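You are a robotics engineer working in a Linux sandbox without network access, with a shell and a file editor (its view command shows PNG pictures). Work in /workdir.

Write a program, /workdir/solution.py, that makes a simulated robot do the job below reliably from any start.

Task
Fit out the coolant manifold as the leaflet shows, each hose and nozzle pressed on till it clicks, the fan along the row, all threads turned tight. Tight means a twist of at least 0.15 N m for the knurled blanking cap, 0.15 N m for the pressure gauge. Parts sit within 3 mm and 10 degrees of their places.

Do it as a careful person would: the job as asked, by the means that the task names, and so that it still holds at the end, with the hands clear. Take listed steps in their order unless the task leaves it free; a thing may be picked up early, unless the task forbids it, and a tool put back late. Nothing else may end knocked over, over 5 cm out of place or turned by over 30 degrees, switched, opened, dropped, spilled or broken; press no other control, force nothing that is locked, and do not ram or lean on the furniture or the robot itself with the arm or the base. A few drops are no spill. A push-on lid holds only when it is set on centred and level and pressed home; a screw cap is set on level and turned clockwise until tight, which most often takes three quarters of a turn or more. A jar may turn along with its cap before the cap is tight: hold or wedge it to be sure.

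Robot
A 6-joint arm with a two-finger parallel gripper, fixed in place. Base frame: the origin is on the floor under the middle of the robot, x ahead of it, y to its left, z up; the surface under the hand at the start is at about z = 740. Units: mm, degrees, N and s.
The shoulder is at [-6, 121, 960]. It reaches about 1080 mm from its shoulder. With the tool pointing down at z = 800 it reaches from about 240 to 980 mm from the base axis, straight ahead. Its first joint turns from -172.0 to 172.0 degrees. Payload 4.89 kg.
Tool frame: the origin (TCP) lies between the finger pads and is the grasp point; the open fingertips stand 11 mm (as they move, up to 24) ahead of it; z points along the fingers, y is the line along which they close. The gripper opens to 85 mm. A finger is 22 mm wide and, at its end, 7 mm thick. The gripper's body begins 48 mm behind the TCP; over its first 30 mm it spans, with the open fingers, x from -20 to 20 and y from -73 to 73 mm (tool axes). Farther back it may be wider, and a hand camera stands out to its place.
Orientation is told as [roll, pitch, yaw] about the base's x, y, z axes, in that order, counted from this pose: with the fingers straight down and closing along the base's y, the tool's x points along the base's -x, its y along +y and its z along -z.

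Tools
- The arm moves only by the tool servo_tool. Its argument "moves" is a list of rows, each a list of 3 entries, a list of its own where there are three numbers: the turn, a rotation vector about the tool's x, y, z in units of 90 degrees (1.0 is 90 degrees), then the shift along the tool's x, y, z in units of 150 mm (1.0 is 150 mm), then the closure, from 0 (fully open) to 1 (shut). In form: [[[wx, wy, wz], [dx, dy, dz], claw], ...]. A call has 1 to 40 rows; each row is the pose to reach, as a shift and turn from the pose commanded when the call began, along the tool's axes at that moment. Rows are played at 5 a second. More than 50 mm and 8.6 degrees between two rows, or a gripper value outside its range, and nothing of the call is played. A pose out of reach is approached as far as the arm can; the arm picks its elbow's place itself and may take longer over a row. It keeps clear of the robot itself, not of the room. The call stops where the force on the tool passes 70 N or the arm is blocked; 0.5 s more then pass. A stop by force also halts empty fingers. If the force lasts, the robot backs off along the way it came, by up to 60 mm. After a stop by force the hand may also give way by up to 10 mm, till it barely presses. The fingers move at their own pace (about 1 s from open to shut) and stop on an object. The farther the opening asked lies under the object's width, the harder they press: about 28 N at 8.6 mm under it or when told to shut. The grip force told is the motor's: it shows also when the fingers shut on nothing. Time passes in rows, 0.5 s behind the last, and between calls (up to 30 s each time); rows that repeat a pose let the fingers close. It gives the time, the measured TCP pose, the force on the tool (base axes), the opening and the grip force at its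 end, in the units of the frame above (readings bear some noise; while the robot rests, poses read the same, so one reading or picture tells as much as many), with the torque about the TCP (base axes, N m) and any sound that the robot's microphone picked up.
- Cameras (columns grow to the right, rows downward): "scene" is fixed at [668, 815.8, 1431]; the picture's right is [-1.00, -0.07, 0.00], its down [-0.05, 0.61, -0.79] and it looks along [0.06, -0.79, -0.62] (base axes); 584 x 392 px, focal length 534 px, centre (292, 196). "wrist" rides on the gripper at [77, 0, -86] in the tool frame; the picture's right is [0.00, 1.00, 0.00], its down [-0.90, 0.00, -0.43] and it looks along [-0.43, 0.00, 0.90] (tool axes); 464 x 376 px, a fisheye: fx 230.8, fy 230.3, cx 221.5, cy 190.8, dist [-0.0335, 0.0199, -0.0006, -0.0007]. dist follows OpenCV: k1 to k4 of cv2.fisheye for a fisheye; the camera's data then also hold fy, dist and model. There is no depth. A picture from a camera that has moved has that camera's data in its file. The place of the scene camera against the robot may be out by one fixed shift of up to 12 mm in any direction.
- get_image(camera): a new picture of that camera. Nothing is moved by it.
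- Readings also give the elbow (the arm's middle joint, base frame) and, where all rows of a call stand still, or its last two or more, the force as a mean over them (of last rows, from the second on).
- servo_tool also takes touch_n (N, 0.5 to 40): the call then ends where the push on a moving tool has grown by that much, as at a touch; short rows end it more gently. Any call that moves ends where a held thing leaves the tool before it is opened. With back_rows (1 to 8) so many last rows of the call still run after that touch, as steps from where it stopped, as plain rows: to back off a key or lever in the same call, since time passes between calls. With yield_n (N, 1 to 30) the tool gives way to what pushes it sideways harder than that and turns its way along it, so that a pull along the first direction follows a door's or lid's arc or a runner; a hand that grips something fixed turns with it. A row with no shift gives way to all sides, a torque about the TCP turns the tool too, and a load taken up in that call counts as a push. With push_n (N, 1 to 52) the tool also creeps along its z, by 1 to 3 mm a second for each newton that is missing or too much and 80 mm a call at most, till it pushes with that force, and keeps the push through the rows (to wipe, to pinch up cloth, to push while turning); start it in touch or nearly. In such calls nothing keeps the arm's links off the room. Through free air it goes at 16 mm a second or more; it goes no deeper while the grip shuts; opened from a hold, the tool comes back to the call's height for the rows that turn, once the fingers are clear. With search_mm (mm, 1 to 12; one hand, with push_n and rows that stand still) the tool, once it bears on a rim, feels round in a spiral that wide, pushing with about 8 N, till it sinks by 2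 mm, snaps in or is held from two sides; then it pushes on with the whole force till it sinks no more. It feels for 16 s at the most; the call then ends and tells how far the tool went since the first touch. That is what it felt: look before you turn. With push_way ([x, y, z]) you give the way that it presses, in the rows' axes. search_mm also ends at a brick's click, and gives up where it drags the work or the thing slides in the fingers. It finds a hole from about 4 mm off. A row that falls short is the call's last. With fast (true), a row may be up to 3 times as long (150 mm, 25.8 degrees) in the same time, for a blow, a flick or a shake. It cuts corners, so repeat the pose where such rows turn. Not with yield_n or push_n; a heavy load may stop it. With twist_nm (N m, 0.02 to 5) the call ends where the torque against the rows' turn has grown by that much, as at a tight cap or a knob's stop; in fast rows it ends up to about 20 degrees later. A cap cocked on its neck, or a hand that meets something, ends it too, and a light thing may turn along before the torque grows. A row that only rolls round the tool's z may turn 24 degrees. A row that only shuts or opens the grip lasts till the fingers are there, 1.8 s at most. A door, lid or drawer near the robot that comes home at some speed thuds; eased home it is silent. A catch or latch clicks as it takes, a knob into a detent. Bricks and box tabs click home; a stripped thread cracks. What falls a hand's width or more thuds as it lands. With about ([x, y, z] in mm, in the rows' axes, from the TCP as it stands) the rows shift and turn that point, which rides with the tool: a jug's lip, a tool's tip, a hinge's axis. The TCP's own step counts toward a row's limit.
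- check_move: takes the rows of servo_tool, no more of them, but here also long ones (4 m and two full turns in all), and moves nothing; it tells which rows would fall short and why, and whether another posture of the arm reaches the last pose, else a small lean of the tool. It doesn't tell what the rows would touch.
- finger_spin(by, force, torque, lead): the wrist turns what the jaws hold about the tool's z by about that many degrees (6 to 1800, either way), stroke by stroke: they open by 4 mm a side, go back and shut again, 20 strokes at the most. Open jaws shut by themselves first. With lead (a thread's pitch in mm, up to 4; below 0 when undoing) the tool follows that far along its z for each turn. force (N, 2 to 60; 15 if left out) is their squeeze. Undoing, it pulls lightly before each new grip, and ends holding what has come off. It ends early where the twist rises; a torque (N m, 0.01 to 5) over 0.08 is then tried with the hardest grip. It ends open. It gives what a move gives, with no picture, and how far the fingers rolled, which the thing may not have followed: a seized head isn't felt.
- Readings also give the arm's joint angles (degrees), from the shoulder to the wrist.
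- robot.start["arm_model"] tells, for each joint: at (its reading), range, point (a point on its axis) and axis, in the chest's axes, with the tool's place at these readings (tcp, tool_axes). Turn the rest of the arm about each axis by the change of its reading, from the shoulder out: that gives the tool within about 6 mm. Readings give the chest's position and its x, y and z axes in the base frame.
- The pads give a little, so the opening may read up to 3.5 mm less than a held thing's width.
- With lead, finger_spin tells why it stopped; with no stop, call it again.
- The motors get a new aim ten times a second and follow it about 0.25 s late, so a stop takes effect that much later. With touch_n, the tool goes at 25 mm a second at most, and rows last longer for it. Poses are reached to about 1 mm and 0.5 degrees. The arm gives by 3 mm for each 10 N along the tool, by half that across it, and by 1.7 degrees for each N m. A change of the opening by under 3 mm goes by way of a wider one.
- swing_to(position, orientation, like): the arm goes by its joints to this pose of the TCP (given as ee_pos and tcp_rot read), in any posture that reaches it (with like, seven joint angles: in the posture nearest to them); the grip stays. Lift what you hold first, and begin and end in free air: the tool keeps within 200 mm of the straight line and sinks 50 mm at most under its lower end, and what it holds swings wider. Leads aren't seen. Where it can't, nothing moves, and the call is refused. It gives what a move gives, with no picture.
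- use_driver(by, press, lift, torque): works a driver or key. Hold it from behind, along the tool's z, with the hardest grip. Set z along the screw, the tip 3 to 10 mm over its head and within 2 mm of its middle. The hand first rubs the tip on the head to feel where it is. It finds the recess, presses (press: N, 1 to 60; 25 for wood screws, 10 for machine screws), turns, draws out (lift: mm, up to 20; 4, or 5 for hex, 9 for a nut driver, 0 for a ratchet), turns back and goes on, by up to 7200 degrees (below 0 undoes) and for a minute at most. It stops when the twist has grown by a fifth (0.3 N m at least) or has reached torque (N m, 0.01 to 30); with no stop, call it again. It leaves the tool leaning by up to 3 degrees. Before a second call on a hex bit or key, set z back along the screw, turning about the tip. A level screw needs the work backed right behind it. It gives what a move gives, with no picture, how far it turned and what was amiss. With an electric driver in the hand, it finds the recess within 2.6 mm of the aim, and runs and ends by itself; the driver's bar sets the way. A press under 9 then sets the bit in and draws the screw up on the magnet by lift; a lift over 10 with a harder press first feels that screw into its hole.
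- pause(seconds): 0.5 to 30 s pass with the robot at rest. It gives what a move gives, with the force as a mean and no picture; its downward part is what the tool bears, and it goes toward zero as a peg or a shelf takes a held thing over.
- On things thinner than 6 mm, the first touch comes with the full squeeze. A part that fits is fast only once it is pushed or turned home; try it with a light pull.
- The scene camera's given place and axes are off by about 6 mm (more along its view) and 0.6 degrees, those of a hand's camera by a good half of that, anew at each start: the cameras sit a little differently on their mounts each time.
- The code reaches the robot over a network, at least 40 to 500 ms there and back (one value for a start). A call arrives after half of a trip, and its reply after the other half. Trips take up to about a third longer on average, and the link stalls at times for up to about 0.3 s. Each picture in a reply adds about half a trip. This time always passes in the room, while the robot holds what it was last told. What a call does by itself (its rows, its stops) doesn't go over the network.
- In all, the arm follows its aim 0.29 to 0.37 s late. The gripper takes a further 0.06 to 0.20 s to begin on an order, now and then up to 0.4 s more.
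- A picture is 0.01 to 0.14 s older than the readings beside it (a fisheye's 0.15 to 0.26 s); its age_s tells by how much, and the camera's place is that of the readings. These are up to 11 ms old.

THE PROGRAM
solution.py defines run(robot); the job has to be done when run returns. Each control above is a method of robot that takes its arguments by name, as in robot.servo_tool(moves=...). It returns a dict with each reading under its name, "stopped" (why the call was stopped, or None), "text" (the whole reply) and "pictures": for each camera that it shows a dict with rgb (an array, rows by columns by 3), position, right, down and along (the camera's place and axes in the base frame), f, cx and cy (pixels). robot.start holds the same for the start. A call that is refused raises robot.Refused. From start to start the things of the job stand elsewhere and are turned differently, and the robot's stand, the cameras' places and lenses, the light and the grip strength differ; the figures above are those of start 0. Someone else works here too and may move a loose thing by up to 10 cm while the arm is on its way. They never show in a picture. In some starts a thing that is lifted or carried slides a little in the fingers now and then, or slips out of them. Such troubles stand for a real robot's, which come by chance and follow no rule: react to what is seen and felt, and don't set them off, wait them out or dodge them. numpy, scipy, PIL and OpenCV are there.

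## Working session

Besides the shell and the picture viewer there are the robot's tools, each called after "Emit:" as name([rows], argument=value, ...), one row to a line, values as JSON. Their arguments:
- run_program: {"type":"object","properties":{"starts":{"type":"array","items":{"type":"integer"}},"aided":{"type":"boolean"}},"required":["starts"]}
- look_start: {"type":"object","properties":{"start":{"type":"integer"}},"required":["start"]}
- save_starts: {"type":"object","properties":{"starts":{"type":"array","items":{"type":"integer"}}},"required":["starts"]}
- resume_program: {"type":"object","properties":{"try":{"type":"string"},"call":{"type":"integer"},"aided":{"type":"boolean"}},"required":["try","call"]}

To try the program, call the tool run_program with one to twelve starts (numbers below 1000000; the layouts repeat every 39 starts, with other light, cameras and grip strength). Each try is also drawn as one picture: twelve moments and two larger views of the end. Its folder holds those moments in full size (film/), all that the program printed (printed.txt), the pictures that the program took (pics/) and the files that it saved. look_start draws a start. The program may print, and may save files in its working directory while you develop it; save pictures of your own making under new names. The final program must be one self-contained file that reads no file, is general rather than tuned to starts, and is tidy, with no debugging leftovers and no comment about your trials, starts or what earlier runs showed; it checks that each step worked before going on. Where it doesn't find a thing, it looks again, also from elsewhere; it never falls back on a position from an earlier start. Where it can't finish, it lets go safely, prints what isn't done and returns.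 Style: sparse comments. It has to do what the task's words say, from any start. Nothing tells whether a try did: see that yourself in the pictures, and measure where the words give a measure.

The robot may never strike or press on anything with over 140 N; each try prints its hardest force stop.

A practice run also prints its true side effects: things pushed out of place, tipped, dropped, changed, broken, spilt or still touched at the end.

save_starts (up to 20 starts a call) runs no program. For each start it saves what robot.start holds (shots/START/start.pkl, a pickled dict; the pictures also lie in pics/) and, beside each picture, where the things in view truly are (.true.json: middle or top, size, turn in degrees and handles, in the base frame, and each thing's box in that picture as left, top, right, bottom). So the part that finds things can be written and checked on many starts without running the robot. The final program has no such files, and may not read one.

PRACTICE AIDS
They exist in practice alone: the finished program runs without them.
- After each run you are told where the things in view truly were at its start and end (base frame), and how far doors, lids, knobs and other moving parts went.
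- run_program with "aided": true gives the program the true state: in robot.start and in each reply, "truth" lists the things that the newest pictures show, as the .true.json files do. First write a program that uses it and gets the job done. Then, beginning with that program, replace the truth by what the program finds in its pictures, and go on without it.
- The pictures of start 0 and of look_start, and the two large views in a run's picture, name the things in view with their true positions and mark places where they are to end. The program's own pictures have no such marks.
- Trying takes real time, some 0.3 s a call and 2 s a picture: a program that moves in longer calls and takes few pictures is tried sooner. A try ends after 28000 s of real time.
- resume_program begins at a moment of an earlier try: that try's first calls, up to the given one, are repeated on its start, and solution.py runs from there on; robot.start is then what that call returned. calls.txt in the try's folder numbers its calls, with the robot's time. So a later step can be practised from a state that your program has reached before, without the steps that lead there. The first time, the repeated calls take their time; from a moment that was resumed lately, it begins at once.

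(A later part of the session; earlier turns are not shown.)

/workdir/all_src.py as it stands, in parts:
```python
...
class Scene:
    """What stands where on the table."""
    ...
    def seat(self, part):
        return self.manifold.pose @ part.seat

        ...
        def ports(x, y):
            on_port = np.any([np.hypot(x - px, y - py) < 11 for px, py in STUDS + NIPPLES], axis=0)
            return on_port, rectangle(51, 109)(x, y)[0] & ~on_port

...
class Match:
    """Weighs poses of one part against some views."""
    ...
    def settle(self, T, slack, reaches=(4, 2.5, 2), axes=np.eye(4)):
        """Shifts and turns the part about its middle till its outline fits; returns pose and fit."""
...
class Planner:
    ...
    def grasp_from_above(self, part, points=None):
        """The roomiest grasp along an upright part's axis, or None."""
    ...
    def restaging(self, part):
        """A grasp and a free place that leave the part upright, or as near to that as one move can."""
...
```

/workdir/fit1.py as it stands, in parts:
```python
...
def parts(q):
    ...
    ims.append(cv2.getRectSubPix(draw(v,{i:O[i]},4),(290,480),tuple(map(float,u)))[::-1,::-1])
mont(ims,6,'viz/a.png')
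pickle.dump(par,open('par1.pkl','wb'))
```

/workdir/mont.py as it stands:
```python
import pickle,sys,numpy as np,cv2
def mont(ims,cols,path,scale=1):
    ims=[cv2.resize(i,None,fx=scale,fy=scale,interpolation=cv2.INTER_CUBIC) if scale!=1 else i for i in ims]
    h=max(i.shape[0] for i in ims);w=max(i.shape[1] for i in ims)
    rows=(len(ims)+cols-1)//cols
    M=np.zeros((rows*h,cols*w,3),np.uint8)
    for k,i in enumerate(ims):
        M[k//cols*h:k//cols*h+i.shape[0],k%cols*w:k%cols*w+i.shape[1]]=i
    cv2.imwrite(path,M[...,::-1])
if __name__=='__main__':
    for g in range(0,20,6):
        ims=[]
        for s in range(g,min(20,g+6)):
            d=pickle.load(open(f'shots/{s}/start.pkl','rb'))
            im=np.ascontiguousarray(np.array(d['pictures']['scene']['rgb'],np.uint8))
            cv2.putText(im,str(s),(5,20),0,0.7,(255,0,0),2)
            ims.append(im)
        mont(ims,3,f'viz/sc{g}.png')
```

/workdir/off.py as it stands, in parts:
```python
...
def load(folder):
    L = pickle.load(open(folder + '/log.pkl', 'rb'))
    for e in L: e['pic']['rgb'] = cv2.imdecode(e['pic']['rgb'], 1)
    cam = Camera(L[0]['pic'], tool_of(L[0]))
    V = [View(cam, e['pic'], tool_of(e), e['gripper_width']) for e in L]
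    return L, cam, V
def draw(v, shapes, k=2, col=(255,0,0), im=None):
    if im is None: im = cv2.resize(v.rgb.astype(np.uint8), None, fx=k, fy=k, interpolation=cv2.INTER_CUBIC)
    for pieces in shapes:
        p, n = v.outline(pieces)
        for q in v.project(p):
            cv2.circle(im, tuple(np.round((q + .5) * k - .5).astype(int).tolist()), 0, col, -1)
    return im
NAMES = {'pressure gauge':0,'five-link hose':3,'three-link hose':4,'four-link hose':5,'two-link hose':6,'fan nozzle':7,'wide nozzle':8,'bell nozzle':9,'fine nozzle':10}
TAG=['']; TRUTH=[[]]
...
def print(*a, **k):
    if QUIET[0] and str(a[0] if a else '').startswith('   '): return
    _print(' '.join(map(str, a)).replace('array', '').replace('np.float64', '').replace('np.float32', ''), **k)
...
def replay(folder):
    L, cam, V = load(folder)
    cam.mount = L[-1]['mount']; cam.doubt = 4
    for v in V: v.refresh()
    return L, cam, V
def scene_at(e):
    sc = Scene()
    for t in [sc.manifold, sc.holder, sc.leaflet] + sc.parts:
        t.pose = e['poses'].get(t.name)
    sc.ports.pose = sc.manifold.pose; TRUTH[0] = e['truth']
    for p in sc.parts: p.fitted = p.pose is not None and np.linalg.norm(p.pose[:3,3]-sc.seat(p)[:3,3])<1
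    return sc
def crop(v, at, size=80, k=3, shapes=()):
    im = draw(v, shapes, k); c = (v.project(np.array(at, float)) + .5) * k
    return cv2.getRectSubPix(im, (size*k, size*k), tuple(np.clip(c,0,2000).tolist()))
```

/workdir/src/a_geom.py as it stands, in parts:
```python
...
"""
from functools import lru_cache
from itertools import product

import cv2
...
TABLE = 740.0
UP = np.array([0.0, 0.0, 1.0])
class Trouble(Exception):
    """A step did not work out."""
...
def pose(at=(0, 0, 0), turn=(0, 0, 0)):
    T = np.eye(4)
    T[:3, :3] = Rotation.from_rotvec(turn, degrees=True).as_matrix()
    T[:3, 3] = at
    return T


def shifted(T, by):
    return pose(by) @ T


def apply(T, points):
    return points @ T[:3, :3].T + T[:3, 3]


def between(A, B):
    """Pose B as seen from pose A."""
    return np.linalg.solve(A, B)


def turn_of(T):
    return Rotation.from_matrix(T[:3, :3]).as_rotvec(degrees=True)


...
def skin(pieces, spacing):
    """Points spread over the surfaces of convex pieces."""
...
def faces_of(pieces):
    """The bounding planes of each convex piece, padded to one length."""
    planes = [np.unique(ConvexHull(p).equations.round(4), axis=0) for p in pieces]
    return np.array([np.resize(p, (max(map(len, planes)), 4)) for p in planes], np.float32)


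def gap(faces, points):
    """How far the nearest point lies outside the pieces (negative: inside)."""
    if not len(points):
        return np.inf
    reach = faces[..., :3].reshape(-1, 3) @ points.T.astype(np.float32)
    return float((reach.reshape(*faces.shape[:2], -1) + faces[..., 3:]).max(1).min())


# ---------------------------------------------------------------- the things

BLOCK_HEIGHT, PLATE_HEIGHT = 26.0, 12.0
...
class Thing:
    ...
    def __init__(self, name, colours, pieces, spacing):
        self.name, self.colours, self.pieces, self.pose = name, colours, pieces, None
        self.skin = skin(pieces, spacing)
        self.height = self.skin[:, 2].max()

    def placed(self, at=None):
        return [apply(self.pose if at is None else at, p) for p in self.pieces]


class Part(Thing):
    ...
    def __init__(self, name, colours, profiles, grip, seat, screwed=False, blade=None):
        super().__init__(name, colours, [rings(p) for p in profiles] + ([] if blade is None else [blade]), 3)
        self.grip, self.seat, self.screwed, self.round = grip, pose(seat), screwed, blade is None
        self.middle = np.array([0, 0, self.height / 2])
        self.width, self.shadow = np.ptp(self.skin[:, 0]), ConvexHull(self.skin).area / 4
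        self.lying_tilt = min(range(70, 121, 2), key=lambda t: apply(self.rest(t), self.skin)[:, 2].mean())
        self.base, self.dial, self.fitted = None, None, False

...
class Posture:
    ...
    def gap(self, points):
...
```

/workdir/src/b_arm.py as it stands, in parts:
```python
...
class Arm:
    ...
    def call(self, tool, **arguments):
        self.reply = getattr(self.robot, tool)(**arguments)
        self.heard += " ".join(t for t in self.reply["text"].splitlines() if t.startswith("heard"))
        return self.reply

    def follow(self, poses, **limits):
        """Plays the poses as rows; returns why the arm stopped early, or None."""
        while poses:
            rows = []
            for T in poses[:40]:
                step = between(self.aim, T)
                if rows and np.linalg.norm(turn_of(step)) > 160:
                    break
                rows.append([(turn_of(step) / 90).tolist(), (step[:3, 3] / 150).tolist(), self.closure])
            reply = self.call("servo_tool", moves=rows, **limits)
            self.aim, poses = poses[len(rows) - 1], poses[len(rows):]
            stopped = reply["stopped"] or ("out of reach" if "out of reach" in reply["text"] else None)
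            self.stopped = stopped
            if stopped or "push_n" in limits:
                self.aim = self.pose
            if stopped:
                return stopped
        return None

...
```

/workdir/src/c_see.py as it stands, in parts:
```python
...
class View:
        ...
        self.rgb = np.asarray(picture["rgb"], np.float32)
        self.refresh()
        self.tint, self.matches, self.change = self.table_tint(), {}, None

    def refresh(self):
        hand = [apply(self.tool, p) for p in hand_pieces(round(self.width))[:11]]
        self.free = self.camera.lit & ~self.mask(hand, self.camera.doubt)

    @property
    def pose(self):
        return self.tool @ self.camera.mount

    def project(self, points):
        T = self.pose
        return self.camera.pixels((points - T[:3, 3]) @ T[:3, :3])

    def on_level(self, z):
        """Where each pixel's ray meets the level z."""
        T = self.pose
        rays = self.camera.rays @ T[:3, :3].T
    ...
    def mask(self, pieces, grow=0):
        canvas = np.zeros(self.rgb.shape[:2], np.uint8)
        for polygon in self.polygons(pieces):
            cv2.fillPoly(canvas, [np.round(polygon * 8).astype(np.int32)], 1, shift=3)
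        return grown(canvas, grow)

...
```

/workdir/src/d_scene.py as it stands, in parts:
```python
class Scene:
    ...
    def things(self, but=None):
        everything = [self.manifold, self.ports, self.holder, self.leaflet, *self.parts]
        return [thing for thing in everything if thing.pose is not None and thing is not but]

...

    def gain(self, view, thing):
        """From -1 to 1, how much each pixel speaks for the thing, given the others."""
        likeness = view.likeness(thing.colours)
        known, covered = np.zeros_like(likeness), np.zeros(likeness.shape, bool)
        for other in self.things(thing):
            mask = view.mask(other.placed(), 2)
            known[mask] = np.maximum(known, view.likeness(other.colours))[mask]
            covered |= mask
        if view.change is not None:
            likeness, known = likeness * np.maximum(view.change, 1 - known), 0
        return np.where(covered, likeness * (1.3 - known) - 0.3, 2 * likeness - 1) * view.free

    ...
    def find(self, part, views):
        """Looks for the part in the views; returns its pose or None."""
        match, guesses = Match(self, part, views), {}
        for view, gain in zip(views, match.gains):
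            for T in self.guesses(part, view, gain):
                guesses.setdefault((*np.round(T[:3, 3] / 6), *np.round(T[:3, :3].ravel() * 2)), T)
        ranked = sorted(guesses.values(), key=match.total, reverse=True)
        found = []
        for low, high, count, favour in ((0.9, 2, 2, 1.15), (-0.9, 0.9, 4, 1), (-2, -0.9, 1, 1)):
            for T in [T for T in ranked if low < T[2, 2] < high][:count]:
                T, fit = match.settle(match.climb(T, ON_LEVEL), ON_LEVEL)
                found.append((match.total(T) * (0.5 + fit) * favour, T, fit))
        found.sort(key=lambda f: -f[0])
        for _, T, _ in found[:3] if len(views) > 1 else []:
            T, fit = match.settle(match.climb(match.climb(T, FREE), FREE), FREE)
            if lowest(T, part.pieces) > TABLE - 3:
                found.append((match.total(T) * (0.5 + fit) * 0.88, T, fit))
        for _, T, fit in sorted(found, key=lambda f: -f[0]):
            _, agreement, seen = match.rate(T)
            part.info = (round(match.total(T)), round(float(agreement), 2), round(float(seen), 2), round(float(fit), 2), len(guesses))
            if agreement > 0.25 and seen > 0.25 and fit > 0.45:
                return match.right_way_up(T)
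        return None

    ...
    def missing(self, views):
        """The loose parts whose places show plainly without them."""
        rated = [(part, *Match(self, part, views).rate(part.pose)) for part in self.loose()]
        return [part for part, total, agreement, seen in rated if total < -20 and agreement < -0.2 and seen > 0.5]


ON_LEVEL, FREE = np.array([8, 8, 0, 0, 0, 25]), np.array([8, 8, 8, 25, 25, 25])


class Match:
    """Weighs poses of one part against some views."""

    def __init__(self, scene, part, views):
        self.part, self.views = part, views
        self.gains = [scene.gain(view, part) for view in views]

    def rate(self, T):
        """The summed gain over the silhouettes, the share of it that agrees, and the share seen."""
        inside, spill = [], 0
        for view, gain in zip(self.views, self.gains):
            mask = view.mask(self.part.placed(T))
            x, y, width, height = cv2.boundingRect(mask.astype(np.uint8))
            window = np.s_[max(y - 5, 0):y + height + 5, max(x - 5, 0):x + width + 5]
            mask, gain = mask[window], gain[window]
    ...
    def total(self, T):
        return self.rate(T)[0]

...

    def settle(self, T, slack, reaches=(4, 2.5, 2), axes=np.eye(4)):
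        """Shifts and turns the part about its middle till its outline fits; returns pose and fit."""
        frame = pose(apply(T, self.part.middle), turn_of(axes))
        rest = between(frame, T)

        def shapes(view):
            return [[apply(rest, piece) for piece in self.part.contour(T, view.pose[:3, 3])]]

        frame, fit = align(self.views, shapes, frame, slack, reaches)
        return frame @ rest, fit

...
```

```bash
cd /workdir; grep -n -E 'bell|fine' runs/013_start7/trace.txt | cut -c1-200 | sed -n '1,8p;34,60p'; grep -n -A22 '== fine' runs/013_start7/trace.txt | cut -c1-250 | tail -14
```

```text
10:   found bell nozzle (3270, 0.95, 0.96, 0.86, 58) (([ 862., -126.,  756.]), 0, (([-0.6, -0.2,  0.5]), 0))
13:   found fine nozzle (1409, 0.89, 0.94, 0.99, 37) (([ 770., -223.,  762.]), 0, (([-0.1, -0.4,  0. ]), 0))
250:== bell nozzle
252:   confirm bell nozzle fit 0.49 agree 0.09 seen 0.49 shift [1.  0.4 0. ] err (([0.5, 0.2, 0.5]), 0)
255:   confirm bell nozzle fit 0.24 agree -0.98 seen 0.30 shift [-0.2 -1.8  0. ] err (([ 0.3, -1.6,  0.5]), 0)
256:the bell nozzle is not as it was
262:   found bell nozzle (1293, 0.84, 0.86, 0.84, 30) (([ 862., -126.,  756.]), 0, (([-0.6,  0. ,  0.5]), 0))
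264:   confirm bell nozzle fit 0.51 agree 0.08 seen 0.49 shift [ 0.8 -0.2  0. ] err (([ 0.2, -0.2,  0.5]), 0)
340:   confirm bell nozzle fit 0.57 agree -0.97 seen 0.32 shift [ 3.  -0.4  0. ] err (([ 2.3, -0.3,  0.5]), 0)
341:the bell nozzle is not as it was
346:   found bell nozzle (1134, 0.78, 0.8, 0.81, 32) (([ 863., -126.,  756.]), 0, (([-0.4,  0.2,  0.5]), 0))
348:   confirm bell nozzle fit 0.49 agree -0.97 seen 0.34 shift [ 2.4 -0.5  0. ] err (([ 2. , -0.3,  0.5]), 0)
349:the bell nozzle is not as it was
354:   found bell nozzle (1300, 0.85, 0.86, 0.89, 30) (([ 862., -126.,  756.]), 0, (([-0.7,  0.1,  0.5]), 0))
355:== fine nozzle
357:   confirm fine nozzle fit 1.00 agree 0.95 seen 0.99 shift [0.8 0.6 0. ] err (([0.7, 0.2, 0. ]), 0)
360:   confirm fine nozzle fit 0.96 agree 0.98 seen 1.00 shift [ 0.2 -0.   0. ] err (([1. , 0.2, 0. ]), 0)
370:the fine nozzle did not click
382:   found fine nozzle (799, 0.88, 0.98, 0.99, 24) (([ 719., -280.,  762.]), 0, (([0.2, 0.7, 0. ]), 0))
387:   found fine nozzle (779, 0.91, 0.98, 0.98, 17) (([ 665., -255.,  762.]), 0, (([0. , 0.7, 0. ]), 0))
388:something was moved: fine nozzle
393:   found fine nozzle (803, 0.9, 0.98, 0.99, 24) (([ 665., -255.,  762.]), 0, (([-0.1,  0.7,  0. ]), 0))
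395:   confirm fine nozzle fit 1.00 agree 0.94 seen 0.99 shift [0.6 0.3 0. ] err (([0.5, 1. , 0. ]), 0)
398:   confirm fine nozzle fit 1.00 agree 0.98 seen 1.00 shift [-0.1 -0.1  0. ] err (([0.4, 0.8, 0. ]), 0)
415:   inspect fine nozzle fit 0.97 rate [8.05e+02 8.10e-01 7.70e-01] off [-0.1 -0.   0.5] lean 0.4 seat err (([-0.2,  0.2,  0. ]), 0)
416:not fitted: ['bell nozzle']
364-   in hand lifted pic 133 (([ 1.2,  0.4, -0.3]), 0)
365-  .370 t1153 servo_ 22  [819.8, -65.7, 866.7] [-0.1, -0.1, 85.9] F[0.03, 0.2, 0.0] Tz0.01 w22.6 g26.9 
366-  .371 t1155 servo_ 7  [819.5, -65.6, 852.3] [-0.1, -0.1, 85.9] F[-0.1, 0.4, -0.6] Tz-0.03 w22.6 g26.6 
367-   in hand brought pic 134 (([ 0.7,  0.8, -0.2]), 0)
368-  .373 t1158 servo_ 15 {'touch_n': 3} [819.8, -65.6, 841.1] [-0.1, -0.1, 85.9] F[-0.3, 0.6, -0.3] Tz-0.01 w22.6 g26.3 stopped in row 11: the force on the tool changed by as much as was asked; the commanded pose now lies on the row's line, as far 
369-  .374 t1164 servo_ 5 {'push_n': 20, 'search_mm': 4} [819.7, -65.5, 837.1] [-1.2, 0.0, 85.9] F[-1.23, 0.51, 6.98] Tz-0.01 w22.6 g27.2 the tool went since the first touch: [-0.5, 0.1, -2.1] | stopped in row 5: it sank and bears again, or is held f
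370-the fine nozzle did not click
371-  .375 t1166 servo_ 4  [819.7, -65.7, 855.4] [-1.2, 0.0, 85.9] F[-0.9, -0.1, 0.3] Tz-0.01 w22.6 g27.1 
372-  .376 t1171 servo_ 21  [720.1, -279.0, 793.0] [-0.1, -0.1, 34.9] F[0.01, -0.04, -0.45] Tz0.02 w22.6 g27.0 
373-  .377 t1173 servo_ 7  [720.7, -279.5, 777.8] [-0.1, -0.1, 34.9] F[-0.4, 0.6, -0.4] Tz0.04 w22.6 g26.4 
374-   in hand brought pic 135 (([ 0.4, -0. ,  0.3]), 0)
375-  .379 t1176 servo_ 13 {'touch_n': 2.5} [720.5, -280.1, 767.3] [-0.1, -0.1, 34.9] F[0.2, -0.9, 0.3] Tz0.02 w22.6 g27.0 stopped in row 10: the force on the tool changed by as much as was asked; the commanded pose now lies on the row's line, as far
376-  .380 t1177 servo_ 1  [720.5, -280.1, 767.3] [-0.1, -0.1, 34.9] F[-0.13, 0.03, 0.3] Tz0.02 w35.5 g0.1 
377-  .381 t1180 servo_ 6  [720.3, -279.9, 833.1] [-0.1, -0.1, 34.9] F[-0.5, -1.1, -0.5] Tz0.03 w35.5 g0.1 
```

```bash
cd /workdir; sed -n '250,256p;368,369p' runs/013_start7/trace.txt | cut -c1-420; cat > t4.py <<'E'
from off import *
L,cam,V=replay('runs/013_start7')
idx=[i for i,e in enumerate(L) if e.get('poses') and e['tag']=='' and e['poses']['wide nozzle'] is not None and e['poses']['wide nozzle'][2,3]>800][:4]
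print(idx)
ims=[]
for i in idx[:2]:
    sc=scene_at(L[i]); p=sc.parts[9]
    ims.append(draw(V[i],[p.placed()],1))
cv2.imwrite('viz/a.png',cv2.resize(np.hstack(ims),None,fx=1.4,fy=1.4)[...,::-1])
E
python t4.py
```

```text
== bell nozzle
  .247 t845 servo_ 27  [862.8, -125.6, 820.7] [-0.1, 0.1, 1.0] F[0.15, 0.11, -0.07] Tz-0.01 w84.8 g0.0 
   confirm bell nozzle fit 0.49 agree 0.09 seen 0.49 shift [1.  0.4 0. ] err (([0.5, 0.2, 0.5]), 0)
  .249 t847 servo_ 1  [862.8, -125.6, 820.8] [-0.1, 0.1, 1.0] F[0.19, 0.04, -0.19] Tz0.0 w44.1 g0.0 
  .250 t851 servo_ 11 {'touch_n': 6} [863.9, -125.8, 780.0] [-0.1, 0.2, -1.8] F[-0.6, -0.1, 0.1] Tz0.0 w44.1 g0.0 
   confirm bell nozzle fit 0.24 agree -0.98 seen 0.30 shift [-0.2 -1.8  0. ] err (([ 0.3, -1.6,  0.5]), 0)
the bell nozzle is not as it was
  .373 t1158 servo_ 15 {'touch_n': 3} [819.8, -65.6, 841.1] [-0.1, -0.1, 85.9] F[-0.3, 0.6, -0.3] Tz-0.01 w22.6 g26.3 stopped in row 11: the force on the tool changed by as much as was asked; the commanded pose now lies on the row's line, as far along as the tool got
  .374 t1164 servo_ 5 {'push_n': 20, 'search_mm': 4} [819.7, -65.5, 837.1] [-1.2, 0.0, 85.9] F[-1.23, 0.51, 6.98] Tz-0.01 w22.6 g27.2 the tool went since the first touch: [-0.5, 0.1, -2.1] | stopped in row 5: it sank and bears again, or is held from two sides; the commanded pose is now the measured oneTraceback (most recent call last):
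  File "/workdir/t4.py", line 3, in <module>
    idx=[i for i,e in enumerate(L) if e.get('poses') and e['tag']=='' and e['poses']['wide nozzle'] is not None and e['poses']['wide nozzle'][2,3]>800][:4]
                                                                          ~~~~~~~~~~^^^^^^^^^^^^^^^
KeyError: 'wide nozzle'
```

View /workdir/viz/a.png

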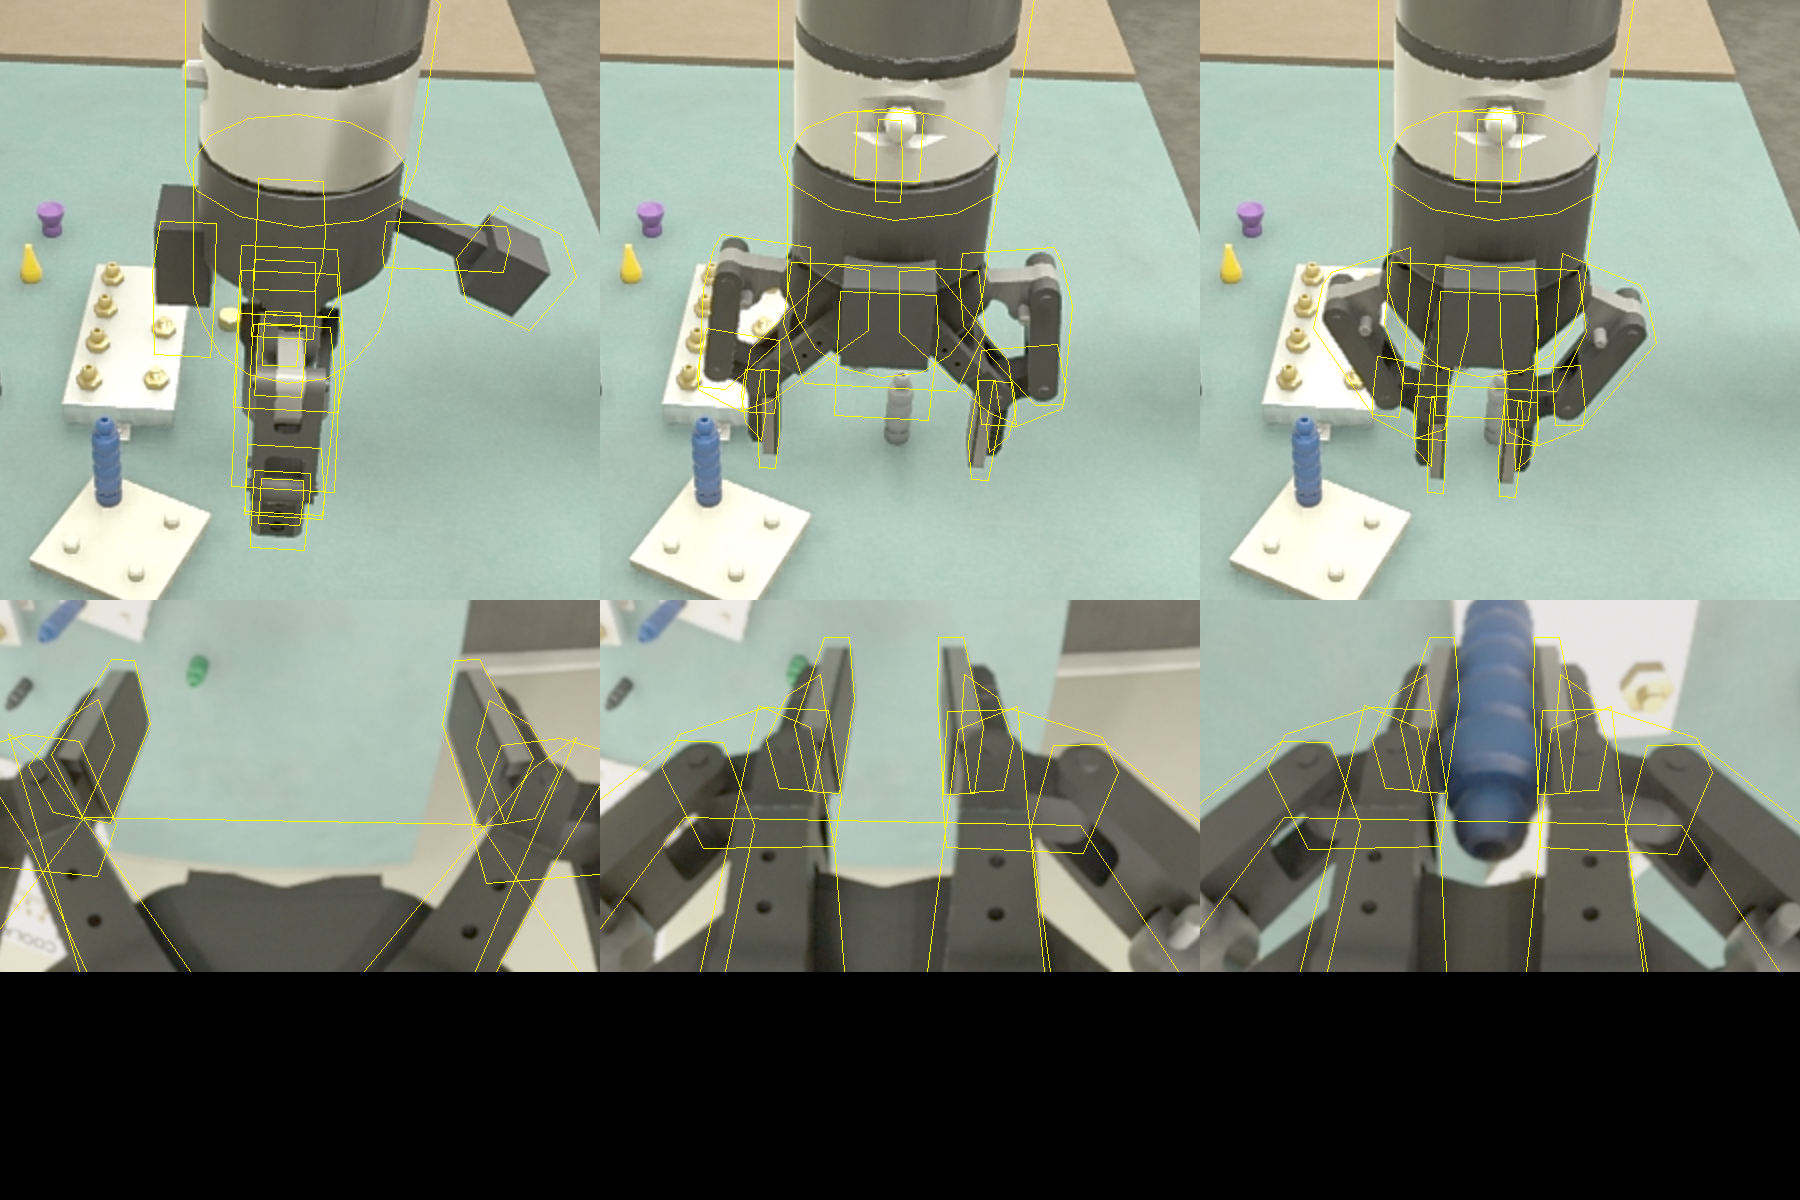

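```bash
cd /workdir; cat > t4.py <<'E'
from off import *
L,cam,V=replay('runs/013_start7')
idx=[i for i,e in enumerate(L) if e['n'] in (248,251)]
print(idx)
ims=[]
for i in idx[:2]:
    sc=scene_at(L[i]); p=sc.parts[9]
    ims.append(draw(V[i],[p.placed()],1))
cv2.imwrite('viz/a.png',np.hstack(ims)[...,::-1])
E
python t4.py
```

```text
[84, 85]
```

View /workdir/viz/a.png

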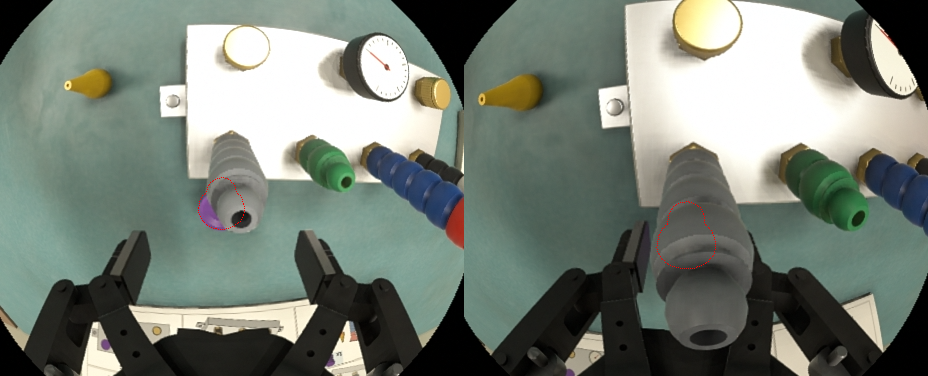

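```bash
cd /workdir; grep -h "search_mm" runs/013_start*/trace.txt | sed -E 's/.*4\} //; s/the tool went since the first touch//; s/; the commanded.*measured one//; s/stopped in row//' | cut -c1-170 | head -40; grep -h -A3 "search_mm" runs/013_start5/trace.txt | tail -9 | cut -c1-200; grep -h "finger" runs/013_start5/trace.txt | cut -c1-300
```

```text
[820.3, 37.2, 829.1] [0.7, 0.7, 82.4] F[-0.17, -0.08, 7.99] Tz-0.27 w22.5 g27.9 : [0.3, -0.2, -1.0]
[820.5, 93.0, 813.1] [0.1, 0.4, 74.3] F[-2.74, -0.02, 6.71] Tz-0.02 w21.9 g28.2 : [-0.7, 0.1, -0.8] | heard: snap |  5: it sank and bears again, or is held from two sides
[819.6, -70.2, 813.5] [0.1, 0.1, 114.3] F[-4.67, 0.27, 6.01] Tz0.03 w22.6 g28.2 : [-0.7, -0.2, -0.8] | heard: snap |  5: it sank and bears again, or is held from two side
[820.2, -16.0, 800.3] [0.1, 0.0, 76.1] F[-1.37, 1.62, 8.6] Tz-0.03 w22.5 g27.5 : [-0.3, 0.4, -0.8] | heard: snap |  5: it sank and bears again, or is held from two sides;
[820.1, 38.0, 880.7] [0.1, 0.3, 89.6] F[-1.46, 0.22, 7.63] Tz0.02 w22.3 g27.8 : [-0.1, 0.0, -6.6] | heard: snap |  5: it sank and bears again, or is held from two sides; 
[820.0, 92.0, 847.1] [0.1, -0.1, 100.3] F[-2.22, 1.38, 8.29] Tz0.0 w23.0 g27.9 : [-0.4, 0.1, -6.8] | heard: snap |  5: it sank and bears again, or is held from two sides;
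[819.8, -71.4, 877.6] [-0.3, 0.0, 88.1] F[-0.57, 0.48, 7.64] Tz0.0 w30.6 g28.0 : [-0.1, -0.6, -5.7] | heard: snap |  5: it sank and bears again, or is held from two sides
[819.0, -17.1, 831.8] [-2.9, -0.3, 88.3] F[-0.94, 1.43, 7.99] Tz0.03 w22.8 g28.1 : [-1.3, 0.4, -6.1] | heard: snap |  5: it sank and bears again, or is held from two side
[820.1, 87.3, 829.7] [0.1, 0.0, 92.8] F[-1.74, 0.36, 9.78] Tz0.03 w22.0 g33.9 : [-0.6, 0.0, -0.8] | heard: snap |  5: it sank and bears again, or is held from two sides; 
[820.4, 142.1, 814.4] [0.2, 0.2, 64.8] F[-1.97, 0.43, 10.47] Tz0.04 w22.4 g33.6 : [-0.4, 0.1, -0.8] | heard: snap |  5: it sank and bears again, or is held from two sides
[819.7, -19.9, 813.3] [0.1, 0.0, 111.2] F[-1.57, -2.29, 7.45] Tz-0.05 w21.9 g34.0 : [-0.3, -0.5, -0.9] | heard: snap |  5: it sank and bears again, or is held from two si
[819.9, 33.0, 803.9] [-0.1, 0.1, 72.6] F[-1.35, 0.77, 7.83] Tz-0.08 w22.9 g34.1 : [-0.1, 0.0, -0.2] |  5: it sank and bears again, or is held from two sides
[820.0, 88.4, 879.8] [0.0, 0.2, 90.7] F[-0.07, 0.56, 7.75] Tz-0.03 w22.3 g33.3 : [0.0, 0.2, -6.0] | heard: snap |  5: it sank and bears again, or is held from two sides; 
[819.5, 141.8, 848.9] [-1.7, -0.8, 78.9] F[0.39, 0.23, 7.67] Tz-0.01 w23.4 g34.0 : [-0.8, -0.2, -5.6] | heard: snap |  5: it sank and bears again, or is held from two sid
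[819.6, -20.4, 877.4] [-0.2, 0.1, 89.5] F[-1.78, 0.75, 8.44] Tz0.02 w31.5 g33.9 : [-0.5, 0.2, -6.6] | heard: snap |  5: it sank and bears again, or is held from two sides
[819.8, 34.3, 832.2] [-0.9, 0.2, 91.1] F[-1.49, 0.39, 7.65] Tz-0.03 w22.8 g34.2 : [-0.5, 0.2, -6.4] | heard: snap |  5: it sank and bears again, or is held from two sides
[820.3, -11.9, 830.5] [-0.1, 0.0, 81.9] F[-2.13, 0.64, 9.89] Tz0.01 w22.2 g37.6 : [-0.3, 0.5, -0.8] | heard: snap |  5: it sank and bears again, or is held from two sides
[820.1, 41.2, 812.3] [0.2, -0.2, 65.7] F[0.3, 1.59, 8.16] Tz0.03 w22.5 g37.7 : [0.0, 0.0, 0.0] |  5: it sank and bears again, or is held from two sides
[820.5, -119.5, 814.0] [0.3, 0.6, 71.5] F[-3.44, 1.49, 7.49] Tz0.05 w22.3 g37.8 : [-0.8, 0.2, -0.8] | heard: snap |  5: it sank and bears again, or is held from two sides
[820.8, -65.5, 803.5] [0.1, -0.3, 63.6] F[-3.41, 2.35, 4.79] Tz-0.02 w22.5 g37.8 : [-0.6, 0.3, -0.9] | heard: snap |  5: it sank and bears again, or is held from two side
[820.7, -11.0, 880.9] [1.2, 1.0, 89.6] F[-1.85, 0.81, 7.58] Tz-0.01 w22.3 g37.8 : [0.4, 0.4, -5.9] | heard: snap |  5: it sank and bears again, or is held from two sides;
[819.5, 41.8, 849.3] [-2.5, -0.2, 73.3] F[-0.32, 0.94, 7.23] Tz0.02 w23.4 g37.3 : [-1.0, 0.4, -5.8] | heard: snap |  5: it sank and bears again, or is held from two sides
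[818.1, -121.3, 878.4] [-3.0, -0.2, 80.6] F[-0.64, 0.27, 7.29] Tz0.03 w31.7 g37.5 : [-2.1, 0.1, -5.6] | heard: snap |  5: it sank and bears again, or is held from two sid
[819.1, -65.4, 832.0] [-1.9, 0.6, 94.2] F[0.1, 0.17, 7.41] Tz0.0 w23.2 g38.0 : [-0.8, 0.3, -5.8] | heard: snap |  5: it sank and bears again, or is held from two sides; t
[820.1, -11.8, 828.2] [-0.1, 0.4, 81.2] F[0.38, -0.4, 7.62] Tz0.15 w22.1 g26.6 : [0.0, 0.3, -1.3]
[820.0, 41.7, 814.2] [-0.1, -0.1, 82.5] F[1.0, 1.36, 7.57] Tz0.0 w22.4 g26.4 : [0.7, 0.3, -0.9] | heard: snap |  5: it sank and bears again, or is held from two sides; th
[820.4, -120.0, 814.0] [0.1, -0.2, 62.8] F[-1.59, 1.01, 10.19] Tz0.0 w22.3 g26.3 : [-0.4, 0.4, -0.8] | heard: snap |  5: it sank and bears again, or is held from two side
[819.8, -66.7, 802.3] [-0.3, -0.1, 79.9] F[-0.28, 0.99, 8.23] Tz-0.05 w22.3 g26.7 : [-0.1, 0.1, -0.4] |  5: it sank and bears again, or is held from two sides
[820.1, -12.3, 881.1] [0.7, 2.0, 89.7] F[-1.52, 0.1, 7.83] Tz0.0 w22.3 g26.6 : [0.3, 1.2, -5.8] | heard: snap |  5: it sank and bears again, or is held from two sides; th
[821.0, 42.1, 848.6] [1.7, 1.2, 76.7] F[-2.0, 0.2, 8.07] Tz-0.01 w23.5 g27.3 : [0.8, 0.3, -5.5] | heard: snap |  5: it sank and bears again, or is held from two sides; th
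[819.7, -65.5, 837.1] [-1.2, 0.0, 85.9] F[-1.23, 0.51, 6.98] Tz-0.01 w22.6 g27.2 : [-0.5, 0.1, -2.1] |  5: it sank and bears again, or is held from two sides
[820.0, -66.2, 833.2] [-0.3, -0.1, 90.7] F[1.57, -0.15, 7.56] Tz0.03 w22.9 g26.9 : [0.1, -0.1, -6.4] | heard: snap |  5: it sank and bears again, or is held from two side
  .275 t868 servo_ 5 {'push_n': 20, 'search_mm': 4} [818.1, -121.3, 878.4] [-3.0, -0.2, 80.6] F[-0.64, 0.27, 7.29] Tz0.03 w31.7 g37.5 the tool went since the first touch: [-2.1, 0.1, -5.6] | heard: sn
  .276 t870 servo_ 11 {'touch_n': 5} [818.1, -121.3, 878.5] [-3.0, -0.4, 80.6] F[-0.3, -0.5, -0.8] Tz0.01 w31.7 g38.4 stopped in row 4: the force on the tool changed by as much as was asked; the comma
  .277 t872 servo_ 1  [818.1, -121.3, 878.5] [-3.0, -0.4, 80.6] F[-0.04, -0.2, 0.1] Tz-0.01 w44.0 g0.1 
  .278 t873 servo_ 4  [814.9, -120.6, 917.7] [-3.0, -0.4, 80.6] F[-0.1, -1.2, 0.1] Tz-0.02 w44.0 g0.0 
--
  .299 t927 servo_ 5 {'push_n': 20, 'search_mm': 4} [819.1, -65.4, 832.0] [-1.9, 0.6, 94.2] F[0.1, 0.17, 7.41] Tz0.0 w23.2 g38.0 the tool went since the first touch: [-0.8, 0.3, -5.8] | heard: snap | 
  .300 t928 servo_ 11 {'touch_n': 5} [819.1, -65.4, 832.1] [-2.0, 0.6, 94.2] F[-0.9, 0.3, -1.6] Tz0.0 w23.2 g38.2 stopped in row 4: the force on the tool changed by as much as was asked; the commanded
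  .301 t930 servo_ 1  [819.1, -65.4, 832.2] [-2.0, 0.6, 94.2] F[-0.1, 0.01, 0.04] Tz0.02 w35.0 g0.0 
  .302 t932 servo_ 6  [816.1, -63.7, 898.1] [-2.0, 0.6, 94.2] F[0.2, -0.7, -0.5] Tz0.03 w35.0 g0.1 
  .53 t189 finger 0 {'by': 720, 'force': 20, 'torque': 0.25, 'lead': 1.0} [758.1, -40.1, 812.4] [-0.6, 0.0, -99.5] F[-0.08, 0.0, -0.05] Tz0.0 w58.3 g0.0 fingers rolled: 720.0 | strokes: 5
  .54 t228 finger 0 {'by': 720, 'force': 20, 'torque': 0.25, 'lead': 1.0} [758.4, -40.7, 811.3] [0.3, 0.6, -44.4] F[0.12, 0.18, -0.08] Tz0.0 w58.5 g0.1 fingers rolled: 347.0 | strokes: 4 | stopped: the twist at the wrist rose to the torque asked for
  .78 t317 finger 0 {'by': 720, 'force': 20, 'torque': 0.25, 'lead': 1.0} [758.2, 34.4, 803.3] [-0.5, -0.6, -94.5] F[-0.25, 0.14, -0.65] Tz0.01 w37.4 g0.0 fingers rolled: 720.0 | strokes: 5
  .79 t355 finger 0 {'by': 720, 'force': 20, 'torque': 0.25, 'lead': 1.0} [758.2, 34.9, 802.6] [-0.7, -0.4, -51.7] F[0.01, -0.08, -0.1] Tz0.01 w37.4 g0.1 fingers rolled: 363.0 | strokes: 4 | stopped: the twist at the wrist rose to the torque asked for
  .103 t444 finger 0 {'by': 720, 'force': 20, 'torque': 0.25, 'lead': 1.0} [758.2, -115.3, 805.5] [-0.5, 0.3, -117.7] F[-0.1, -0.17, -0.01] Tz0.01 w37.8 g0.1 fingers rolled: 720.0 | strokes: 5
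  .104 t481 finger 0 {'by': 720, 'force': 20, 'torque': 0.25, 'lead': 1.0} [758.2, -115.3, 804.1] [-0.1, 0.7, -63.9] F[-0.07, 0.0, 0.01] Tz0.0 w37.8 g0.1 fingers rolled: 353.0 | strokes: 4 | stopped: the twist at the wrist rose to the torque asked for
```

```bash
cd /workdir; cat > t4.py <<'E'
from off import *
L,cam,V=replay('runs/013_start0')
ims=[]
for name in ('two-link hose','five-link hose','right blanking cap'):
  for i,e in enumerate(L):
    if e.get('held')==name and e['tag'] in ('lifted','brought'):
        sc=scene_at(e); p=[q for q in sc.parts if q.name==name][0]; T=V[i].tool@e['hold']
        ims.append(crop(V[i],apply(T,p.middle),150,2,[p.placed(T)]))
cv2.imwrite('viz/a.png',np.vstack([np.hstack(ims[0::2]),np.hstack(ims[1::2])])[...,::-1])
E
python t4.py
```

```text
(no output)
```

View /workdir/viz/a.png

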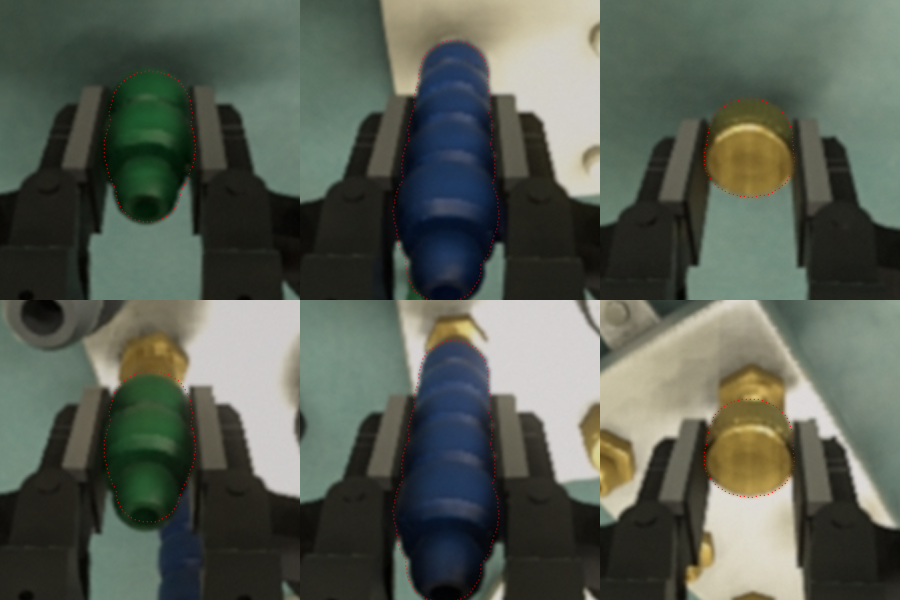

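```bash
cd /workdir; cat > t4.py <<'E'
from off import *
R={}
for f in sorted(glob.glob(sys.argv[1])):
  L,cam,V=replay(f); ref=None
  for i,e in enumerate(L):
    if e.get('held') and e['tag'] in ('closed','lifted','brought'):
        sc=scene_at(e); p=[q for q in sc.parts if q.name==e['held']][0]; T0=V[i].tool@e['hold']
        m=Match(sc,p,[V[i]]); out=[]
        for slack in ([0,0,6,0,0,0],[6,0,6,0,0,0],[6,0,6,0,15,0]):
            T,fit=m.settle(T0,np.array(slack,float)+[0,.7,0,0,0,0],(5,3,2),axes=V[i].tool)
            H=between(V[i].tool,T); d=apply(H,p.middle)-apply(e['hold'],p.middle); r=turn_of(H@np.linalg.inv(e['hold']))[1]
            out+= [d[2]] if not slack[0] else [d[0],d[2]] if not slack[4] else [d[0],d[2],r,H[0,3]-e['hold'][0,3],fit]
        out=np.array(out)
        if e['tag']=='closed': ref=out
        R.setdefault(p.name,[]).append((e['tag'],out,out-ref))
np.set_printoptions(suppress=True,linewidth=200,precision=1)
print('z | x z | x z rot footx fit')
for n,r in R.items():
    a=np.array([o for t,o,d in r if t=='brought']); d=np.array([d for t,o,d in r if t=='brought'])
    print(n.ljust(19),'mean',a.mean(0),'maxabs diff',np.abs(d).max(0))
E
python t4.py 'runs/013*'
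```

```text
z | x z | x z rot footx fit
fan nozzle          mean [ 0.2  0.6 -0.6  2.  -1.2 -4.2  0.6  1. ] maxabs diff [ 0.2  2.6  4.1 28.1 16.4 34.3 16.5  0.5]
pressure gauge      mean [-0.4  1.2 -2.3  1.1 -2.2 -0.   1.1  0.9] maxabs diff [0.8 2.2 3.7 2.5 3.8 0.7 2.7 0.2]
left blanking cap   mean [ 0.2 -0.3  0.6 -0.5  0.8 -0.2 -0.5  0.9] maxabs diff [0.4 0.2 0.3 0.8 1.5 4.3 1.1 0.1]
right blanking cap  mean [ 0.  -0.4  0.6 -0.3  0.1  3.7  0.2  0.9] maxabs diff [0.3 0.3 0.5 0.4 0.8 7.  1.3 0.2]
five-link hose      mean [-0.8  0.7 -1.3  0.2 -0.8  0.5  0.6  1. ] maxabs diff [0.1 0.4 0.2 0.2 0.2 0.3 0.4 0. ]
three-link hose     mean [-0.7  1.4 -1.9  0.1 -0.5  1.3  0.8  1. ] maxabs diff [0.1 0.8 0.8 0.8 0.8 0.3 0.7 0. ]
four-link hose      mean [-0.9  1.  -1.6  0.5 -1.2  0.6  0.9  0.9] maxabs diff [0.2 0.9 0.5 0.6 0.6 0.9 0.7 0.3]
two-link hose       mean [-1.   1.6 -2.5  0.2 -0.9  1.9  0.9  1. ] maxabs diff [2.2 0.3 2.  0.4 2.3 0.5 0.2 0. ]
wide nozzle         mean [-0.2  1.1 -1.4  0.8 -1.1  0.5  1.   0.9] maxabs diff [0.1 0.7 0.7 1.6 1.8 2.3 1.  0.2]
bell nozzle         mean [-0.2  0.4 -0.7  1.1 -1.5 -1.6  0.6  1. ] maxabs diff [0.1 0.4 0.5 0.4 0.6 0.5 0.4 0. ]
fine nozzle         mean [-0.4  1.2 -1.6  1.9 -2.5 -0.9  1.6  1. ] maxabs diff [0.7 1.3 1.5 2.1 2.4 1.1 1.7 0.1]
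```

```bash
cd /workdir; cat > t5.py <<'E'
from off import *
ims=[]
for f in sorted(glob.glob('runs/013*')):
  L,cam,V=replay(f)
  for i,e in enumerate(L):
    if e.get('held')=='fan nozzle' and e['tag'] in ('closed','brought'):
        sc=scene_at(e); p=sc.parts[7]; T0=V[i].tool@e['hold']
        T,fit=Match(sc,p,[V[i]]).settle(T0,np.array([6,.7,6,0,15,0]),(5,3,2),axes=V[i].tool)
        H=between(V[i].tool,T); print(f[-7:],e['tag'],(H[:3,3]-e['hold'][:3,3]).round(1),round(turn_of(H@np.linalg.inv(e['hold']))[1],1),round(fit,2))
        ims.append(crop(V[i],apply(T0,p.middle),150,1,[p.placed(T)]))
cv2.imwrite('viz/a.png',np.vstack([np.hstack(ims[0::2]),np.hstack(ims[1::2])])[...,::-1])
E
python t5.py
```

```text
_start0 closed [ 0.7  0.4 -1.7] -2.0 0.96
_start0 brought [ 0.4  0.3 -0.2] -0.0 0.99
_start0 closed [-0.6  0.1  0.5] -2.3 0.95
_start0 brought [ 0.2  0.1 -0.4] -2.8 0.92
_start1 closed [ 0.3  0.3 -1.4] -5.8 0.99
_start1 brought [ 0.8  0.4 -2.1] -6.5 0.96
_start5 closed [ 0.1  0.1 -1. ] -5.7 0.96
_start5 brought [ 0.7  0.1 -1.5] -4.8 0.91
_start7 closed [-15.8  -0.2  12.4] 27.5 0.49
_start7 brought [ 0.7  0.9 -1.9] -6.8 0.99
```

```bash
cd /workdir; cat > t6.py <<'E'
from off import *
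rng=np.random.default_rng(1)
sc=Scene(); sc.manifold.pose=sc.ports.pose=pose((790,0,TABLE)); P=Planner(sc)
F=faces_of(sc.manifold.placed())
for p in sc.parts:
    c=[0,0,0]; bad=[]
    while sum(c)<30:
        T=pose((790+rng.uniform(-100,100),rng.uniform(-160,160),TABLE),rng.uniform(0,360)*UP)
        if not 1<gap(F,apply(T,p.skin))<30: continue
        p.pose=T
        k=0 if P.grasp_from_above(p) else 1 if P.restaging(p) else 2
        c[k]+=1
        if k==2: bad.append((T[:2,3]-(790,0)).round().tolist())
    print(p.name,c,bad,flush=True)
    p.pose=sc.seat(p); p.fitted=True
E
timeout 550 python t6.py
```

```text
pressure gauge [30, 0, 0] []
left blanking cap [26, 4, 0] []
right blanking cap [28, 2, 0] []
five-link hose [30, 0, 0] []
three-link hose [28, 2, 0] []
four-link hose [28, 2, 0] []
two-link hose [29, 1, 0] []
fan nozzle [16, 14, 0] []
wide nozzle [30, 0, 0] []
bell nozzle [30, 0, 0] []
fine nozzle [27, 3, 0] []
```

```bash
cd /workdir; mkdir -p bak; cp -r src bak/src1; python - <<'E'
import re,pickle
def sub(f,a,b):
    s=open(f).read(); assert s.count(a)==1,(f,a,s.count(a)); open(f,'w').write(s.replace(a,b))
A='src/a_geom.py'
sub(A,'from functools import lru_cache\nfrom itertools import product\n','from copy import copy\nfrom functools import lru_cache\nfrom itertools import dropwhile, product\n')
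sub(A,'''# ---------------------------------------------------------------- the things
''','''def crossed(faces, eye, points):
    """For each piece and point, whether the piece lies in the line of sight from the eye to the point."""
    start, end = (faces[..., :3] @ p.T + faces[..., 3:] + 0.7 for p in (eye[None], points))
    share = start / np.where(start == end, 1e-9, start - end)
    return np.where(end <= start, share, 0).max(1).clip(0) < np.where(end > start, share, 1).min(1).clip(None, 1)


# ---------------------------------------------------------------- the things
''')
sub(A,'        self.skin = skin(pieces, spacing)\n','        self.skin, self.faces = skin(pieces, spacing), faces_of(pieces)\n')
sub(A,'self.base, self.dial, self.fitted = None, None, False','self.base, self.dial, self.fitted, self.turned = None, None, False, 0')
sub('src/b_arm.py','            self.stopped = stopped\n','')
sub('src/b_arm.py','''        self.reply = getattr(self.robot, tool)(**arguments)
''','''        try:
            self.reply = getattr(self.robot, tool)(**arguments)
        except self.robot.Refused as refusal:
            raise Trouble(f"{tool} was refused: {refusal}") from None
''')
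C='src/c_see.py'
sub(C,'''    @property
    def pose(self):
        return self.tool @ self.camera.mount
''','''    def without(self, pieces):
        view = copy(self)
        view.free = self.free & ~self.mask(pieces, 2)
        return view

    @property
    def pose(self):
        return self.tool @ self.camera.mount
''')
D='src/d_scene.py'
sub(D,'''    def gain(self, view, thing):''','''    def screens(self, part, T, eye):
        """The pieces of other things that hide the part at pose T from the eye, and the share they hide."""
        corners = np.vstack(part.pieces)
        corners = apply(T, corners[corners[:, :2] @ apply(np.linalg.inv(T), eye)[:2] >= 0][::3])
        pieces, hidden = [], np.zeros(len(corners), bool)
        for other in self.things(part):
            back = np.linalg.inv(other.pose)
            hits = crossed(other.faces, apply(back, eye), apply(back, corners))
            hidden |= hits.any(0)
            pieces += [apply(other.pose, piece) for piece, hit in zip(other.pieces, hits) if hit.any()]
        return pieces, hidden.mean()

    def gain(self, view, thing):''')
sub(D,'Match(self, part, views).rate(part.pose)','Match(self, part, views, part.pose).rate(part.pose)')
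sub(D,'''        for _, T, _ in found[:3] if len(views) > 1 else []:
''','''        on_port = shifted(self.seat(part), 5 * UP)
        for T in [T for _, T, _ in found[:3]] + [on_port] * (match.total(on_port) > 0):
''')
sub(D,'''    """Weighs poses of one part against some views."""

    def __init__(self, scene, part, views):
        self.part, self.views = part, views
        self.gains = [scene.gain(view, part) for view in views]
''','''    """Weighs poses of one part against some views, leaving out what hides it where it is expected."""

    def __init__(self, scene, part, views, expected=None):
        self.part, self.views, self.hidden = part, views, 0
        if expected is not None:
            screens = [scene.screens(part, expected, view.pose[:3, 3]) for view in views]
            self.views = [view.without(pieces) for view, (pieces, _) in zip(views, screens)]
            self.hidden = min(share for _, share in screens)
        self.gains = [scene.gain(view, part) for view in self.views]
''')
sub(D,'''    def settle(self, T, slack, reaches=(4, 2.5, 2), axes=np.eye(4)):
        """Shifts and turns the part about its middle till its outline fits; returns pose and fit."""
        frame = pose(apply(T, self.part.middle), turn_of(axes))
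''','''    def settle(self, T, slack, frame=None, reaches=(4, 2.5, 2)):
        """Shifts and turns the part about its middle, or in a frame, till its outline fits; returns pose and fit."""
        frame = pose(apply(T, self.part.middle)) if frame is None else frame
''')
sub(D,'''ON_LEVEL, FREE = np.array([8, 8, 0, 0, 0, 25]), np.array([8, 8, 8, 25, 25, 25])
''','''# The ways in which a part may be off, as shifts along and turns about three axes.
FREE, ON_LEVEL = np.array([8, 8, 8, 25, 25, 25]), np.array([8, 8, 0, 0, 0, 25])
IN_FINGERS, ON_PORT = np.array([5, 0.7, 5, 0, 10, 0]), np.array([0.2, 0.2, 1, 8, 8, 8])
''')
s=open(D).read()
s=re.sub(r"(?m)^( +(part\.info = |print\().*)$", r"\1  #D", s); open(D,'w').write(s)
print(pickle.load(open('shots/0/start.pkl','rb'))['arm_model'])
E
```

```text
{'at': [28.64, 6.84, 0.0, 97.74, 104.55, 89.98, 28.63], 'range': [[-170.0, 170.0], [-95.0, 112.0], [0.0, 0.0], [2.0, 164.0], [-66.0, 273.0], [-170.0, 170.0], [-175.0, 175.0]], 'point': [[60.0, 0.0, 0.0], [-6.1, 121.1, 0.0], [-6.1, 121.1, 0.0], [101.0, 30.4, 422.0], [434.0, 212.2, 323.3], [373.1, 323.7, 323.3], [460.8, 371.7, 223.3]], 'axis': [[0.0, 0.0, 1.0], [-0.4793, 0.8776, 0.0], [0.0, 0.0, 0.0], [-0.4793, 0.8776, 0.0], [0.4793, -0.8776, 0.0], [-0.8776, -0.4793, 0.0004], [-0.0006, 0.0002, -1.0]], 'slides': [False, False, False, False, False, False, False], 'tcp': [460.7, 371.7, 81.2], 'tool_axes': [[-1.0, -0.0002, 0.0006], [-0.0002, 1.0, 0.0002], [-0.0006, 0.0002, -1.0]]}
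```

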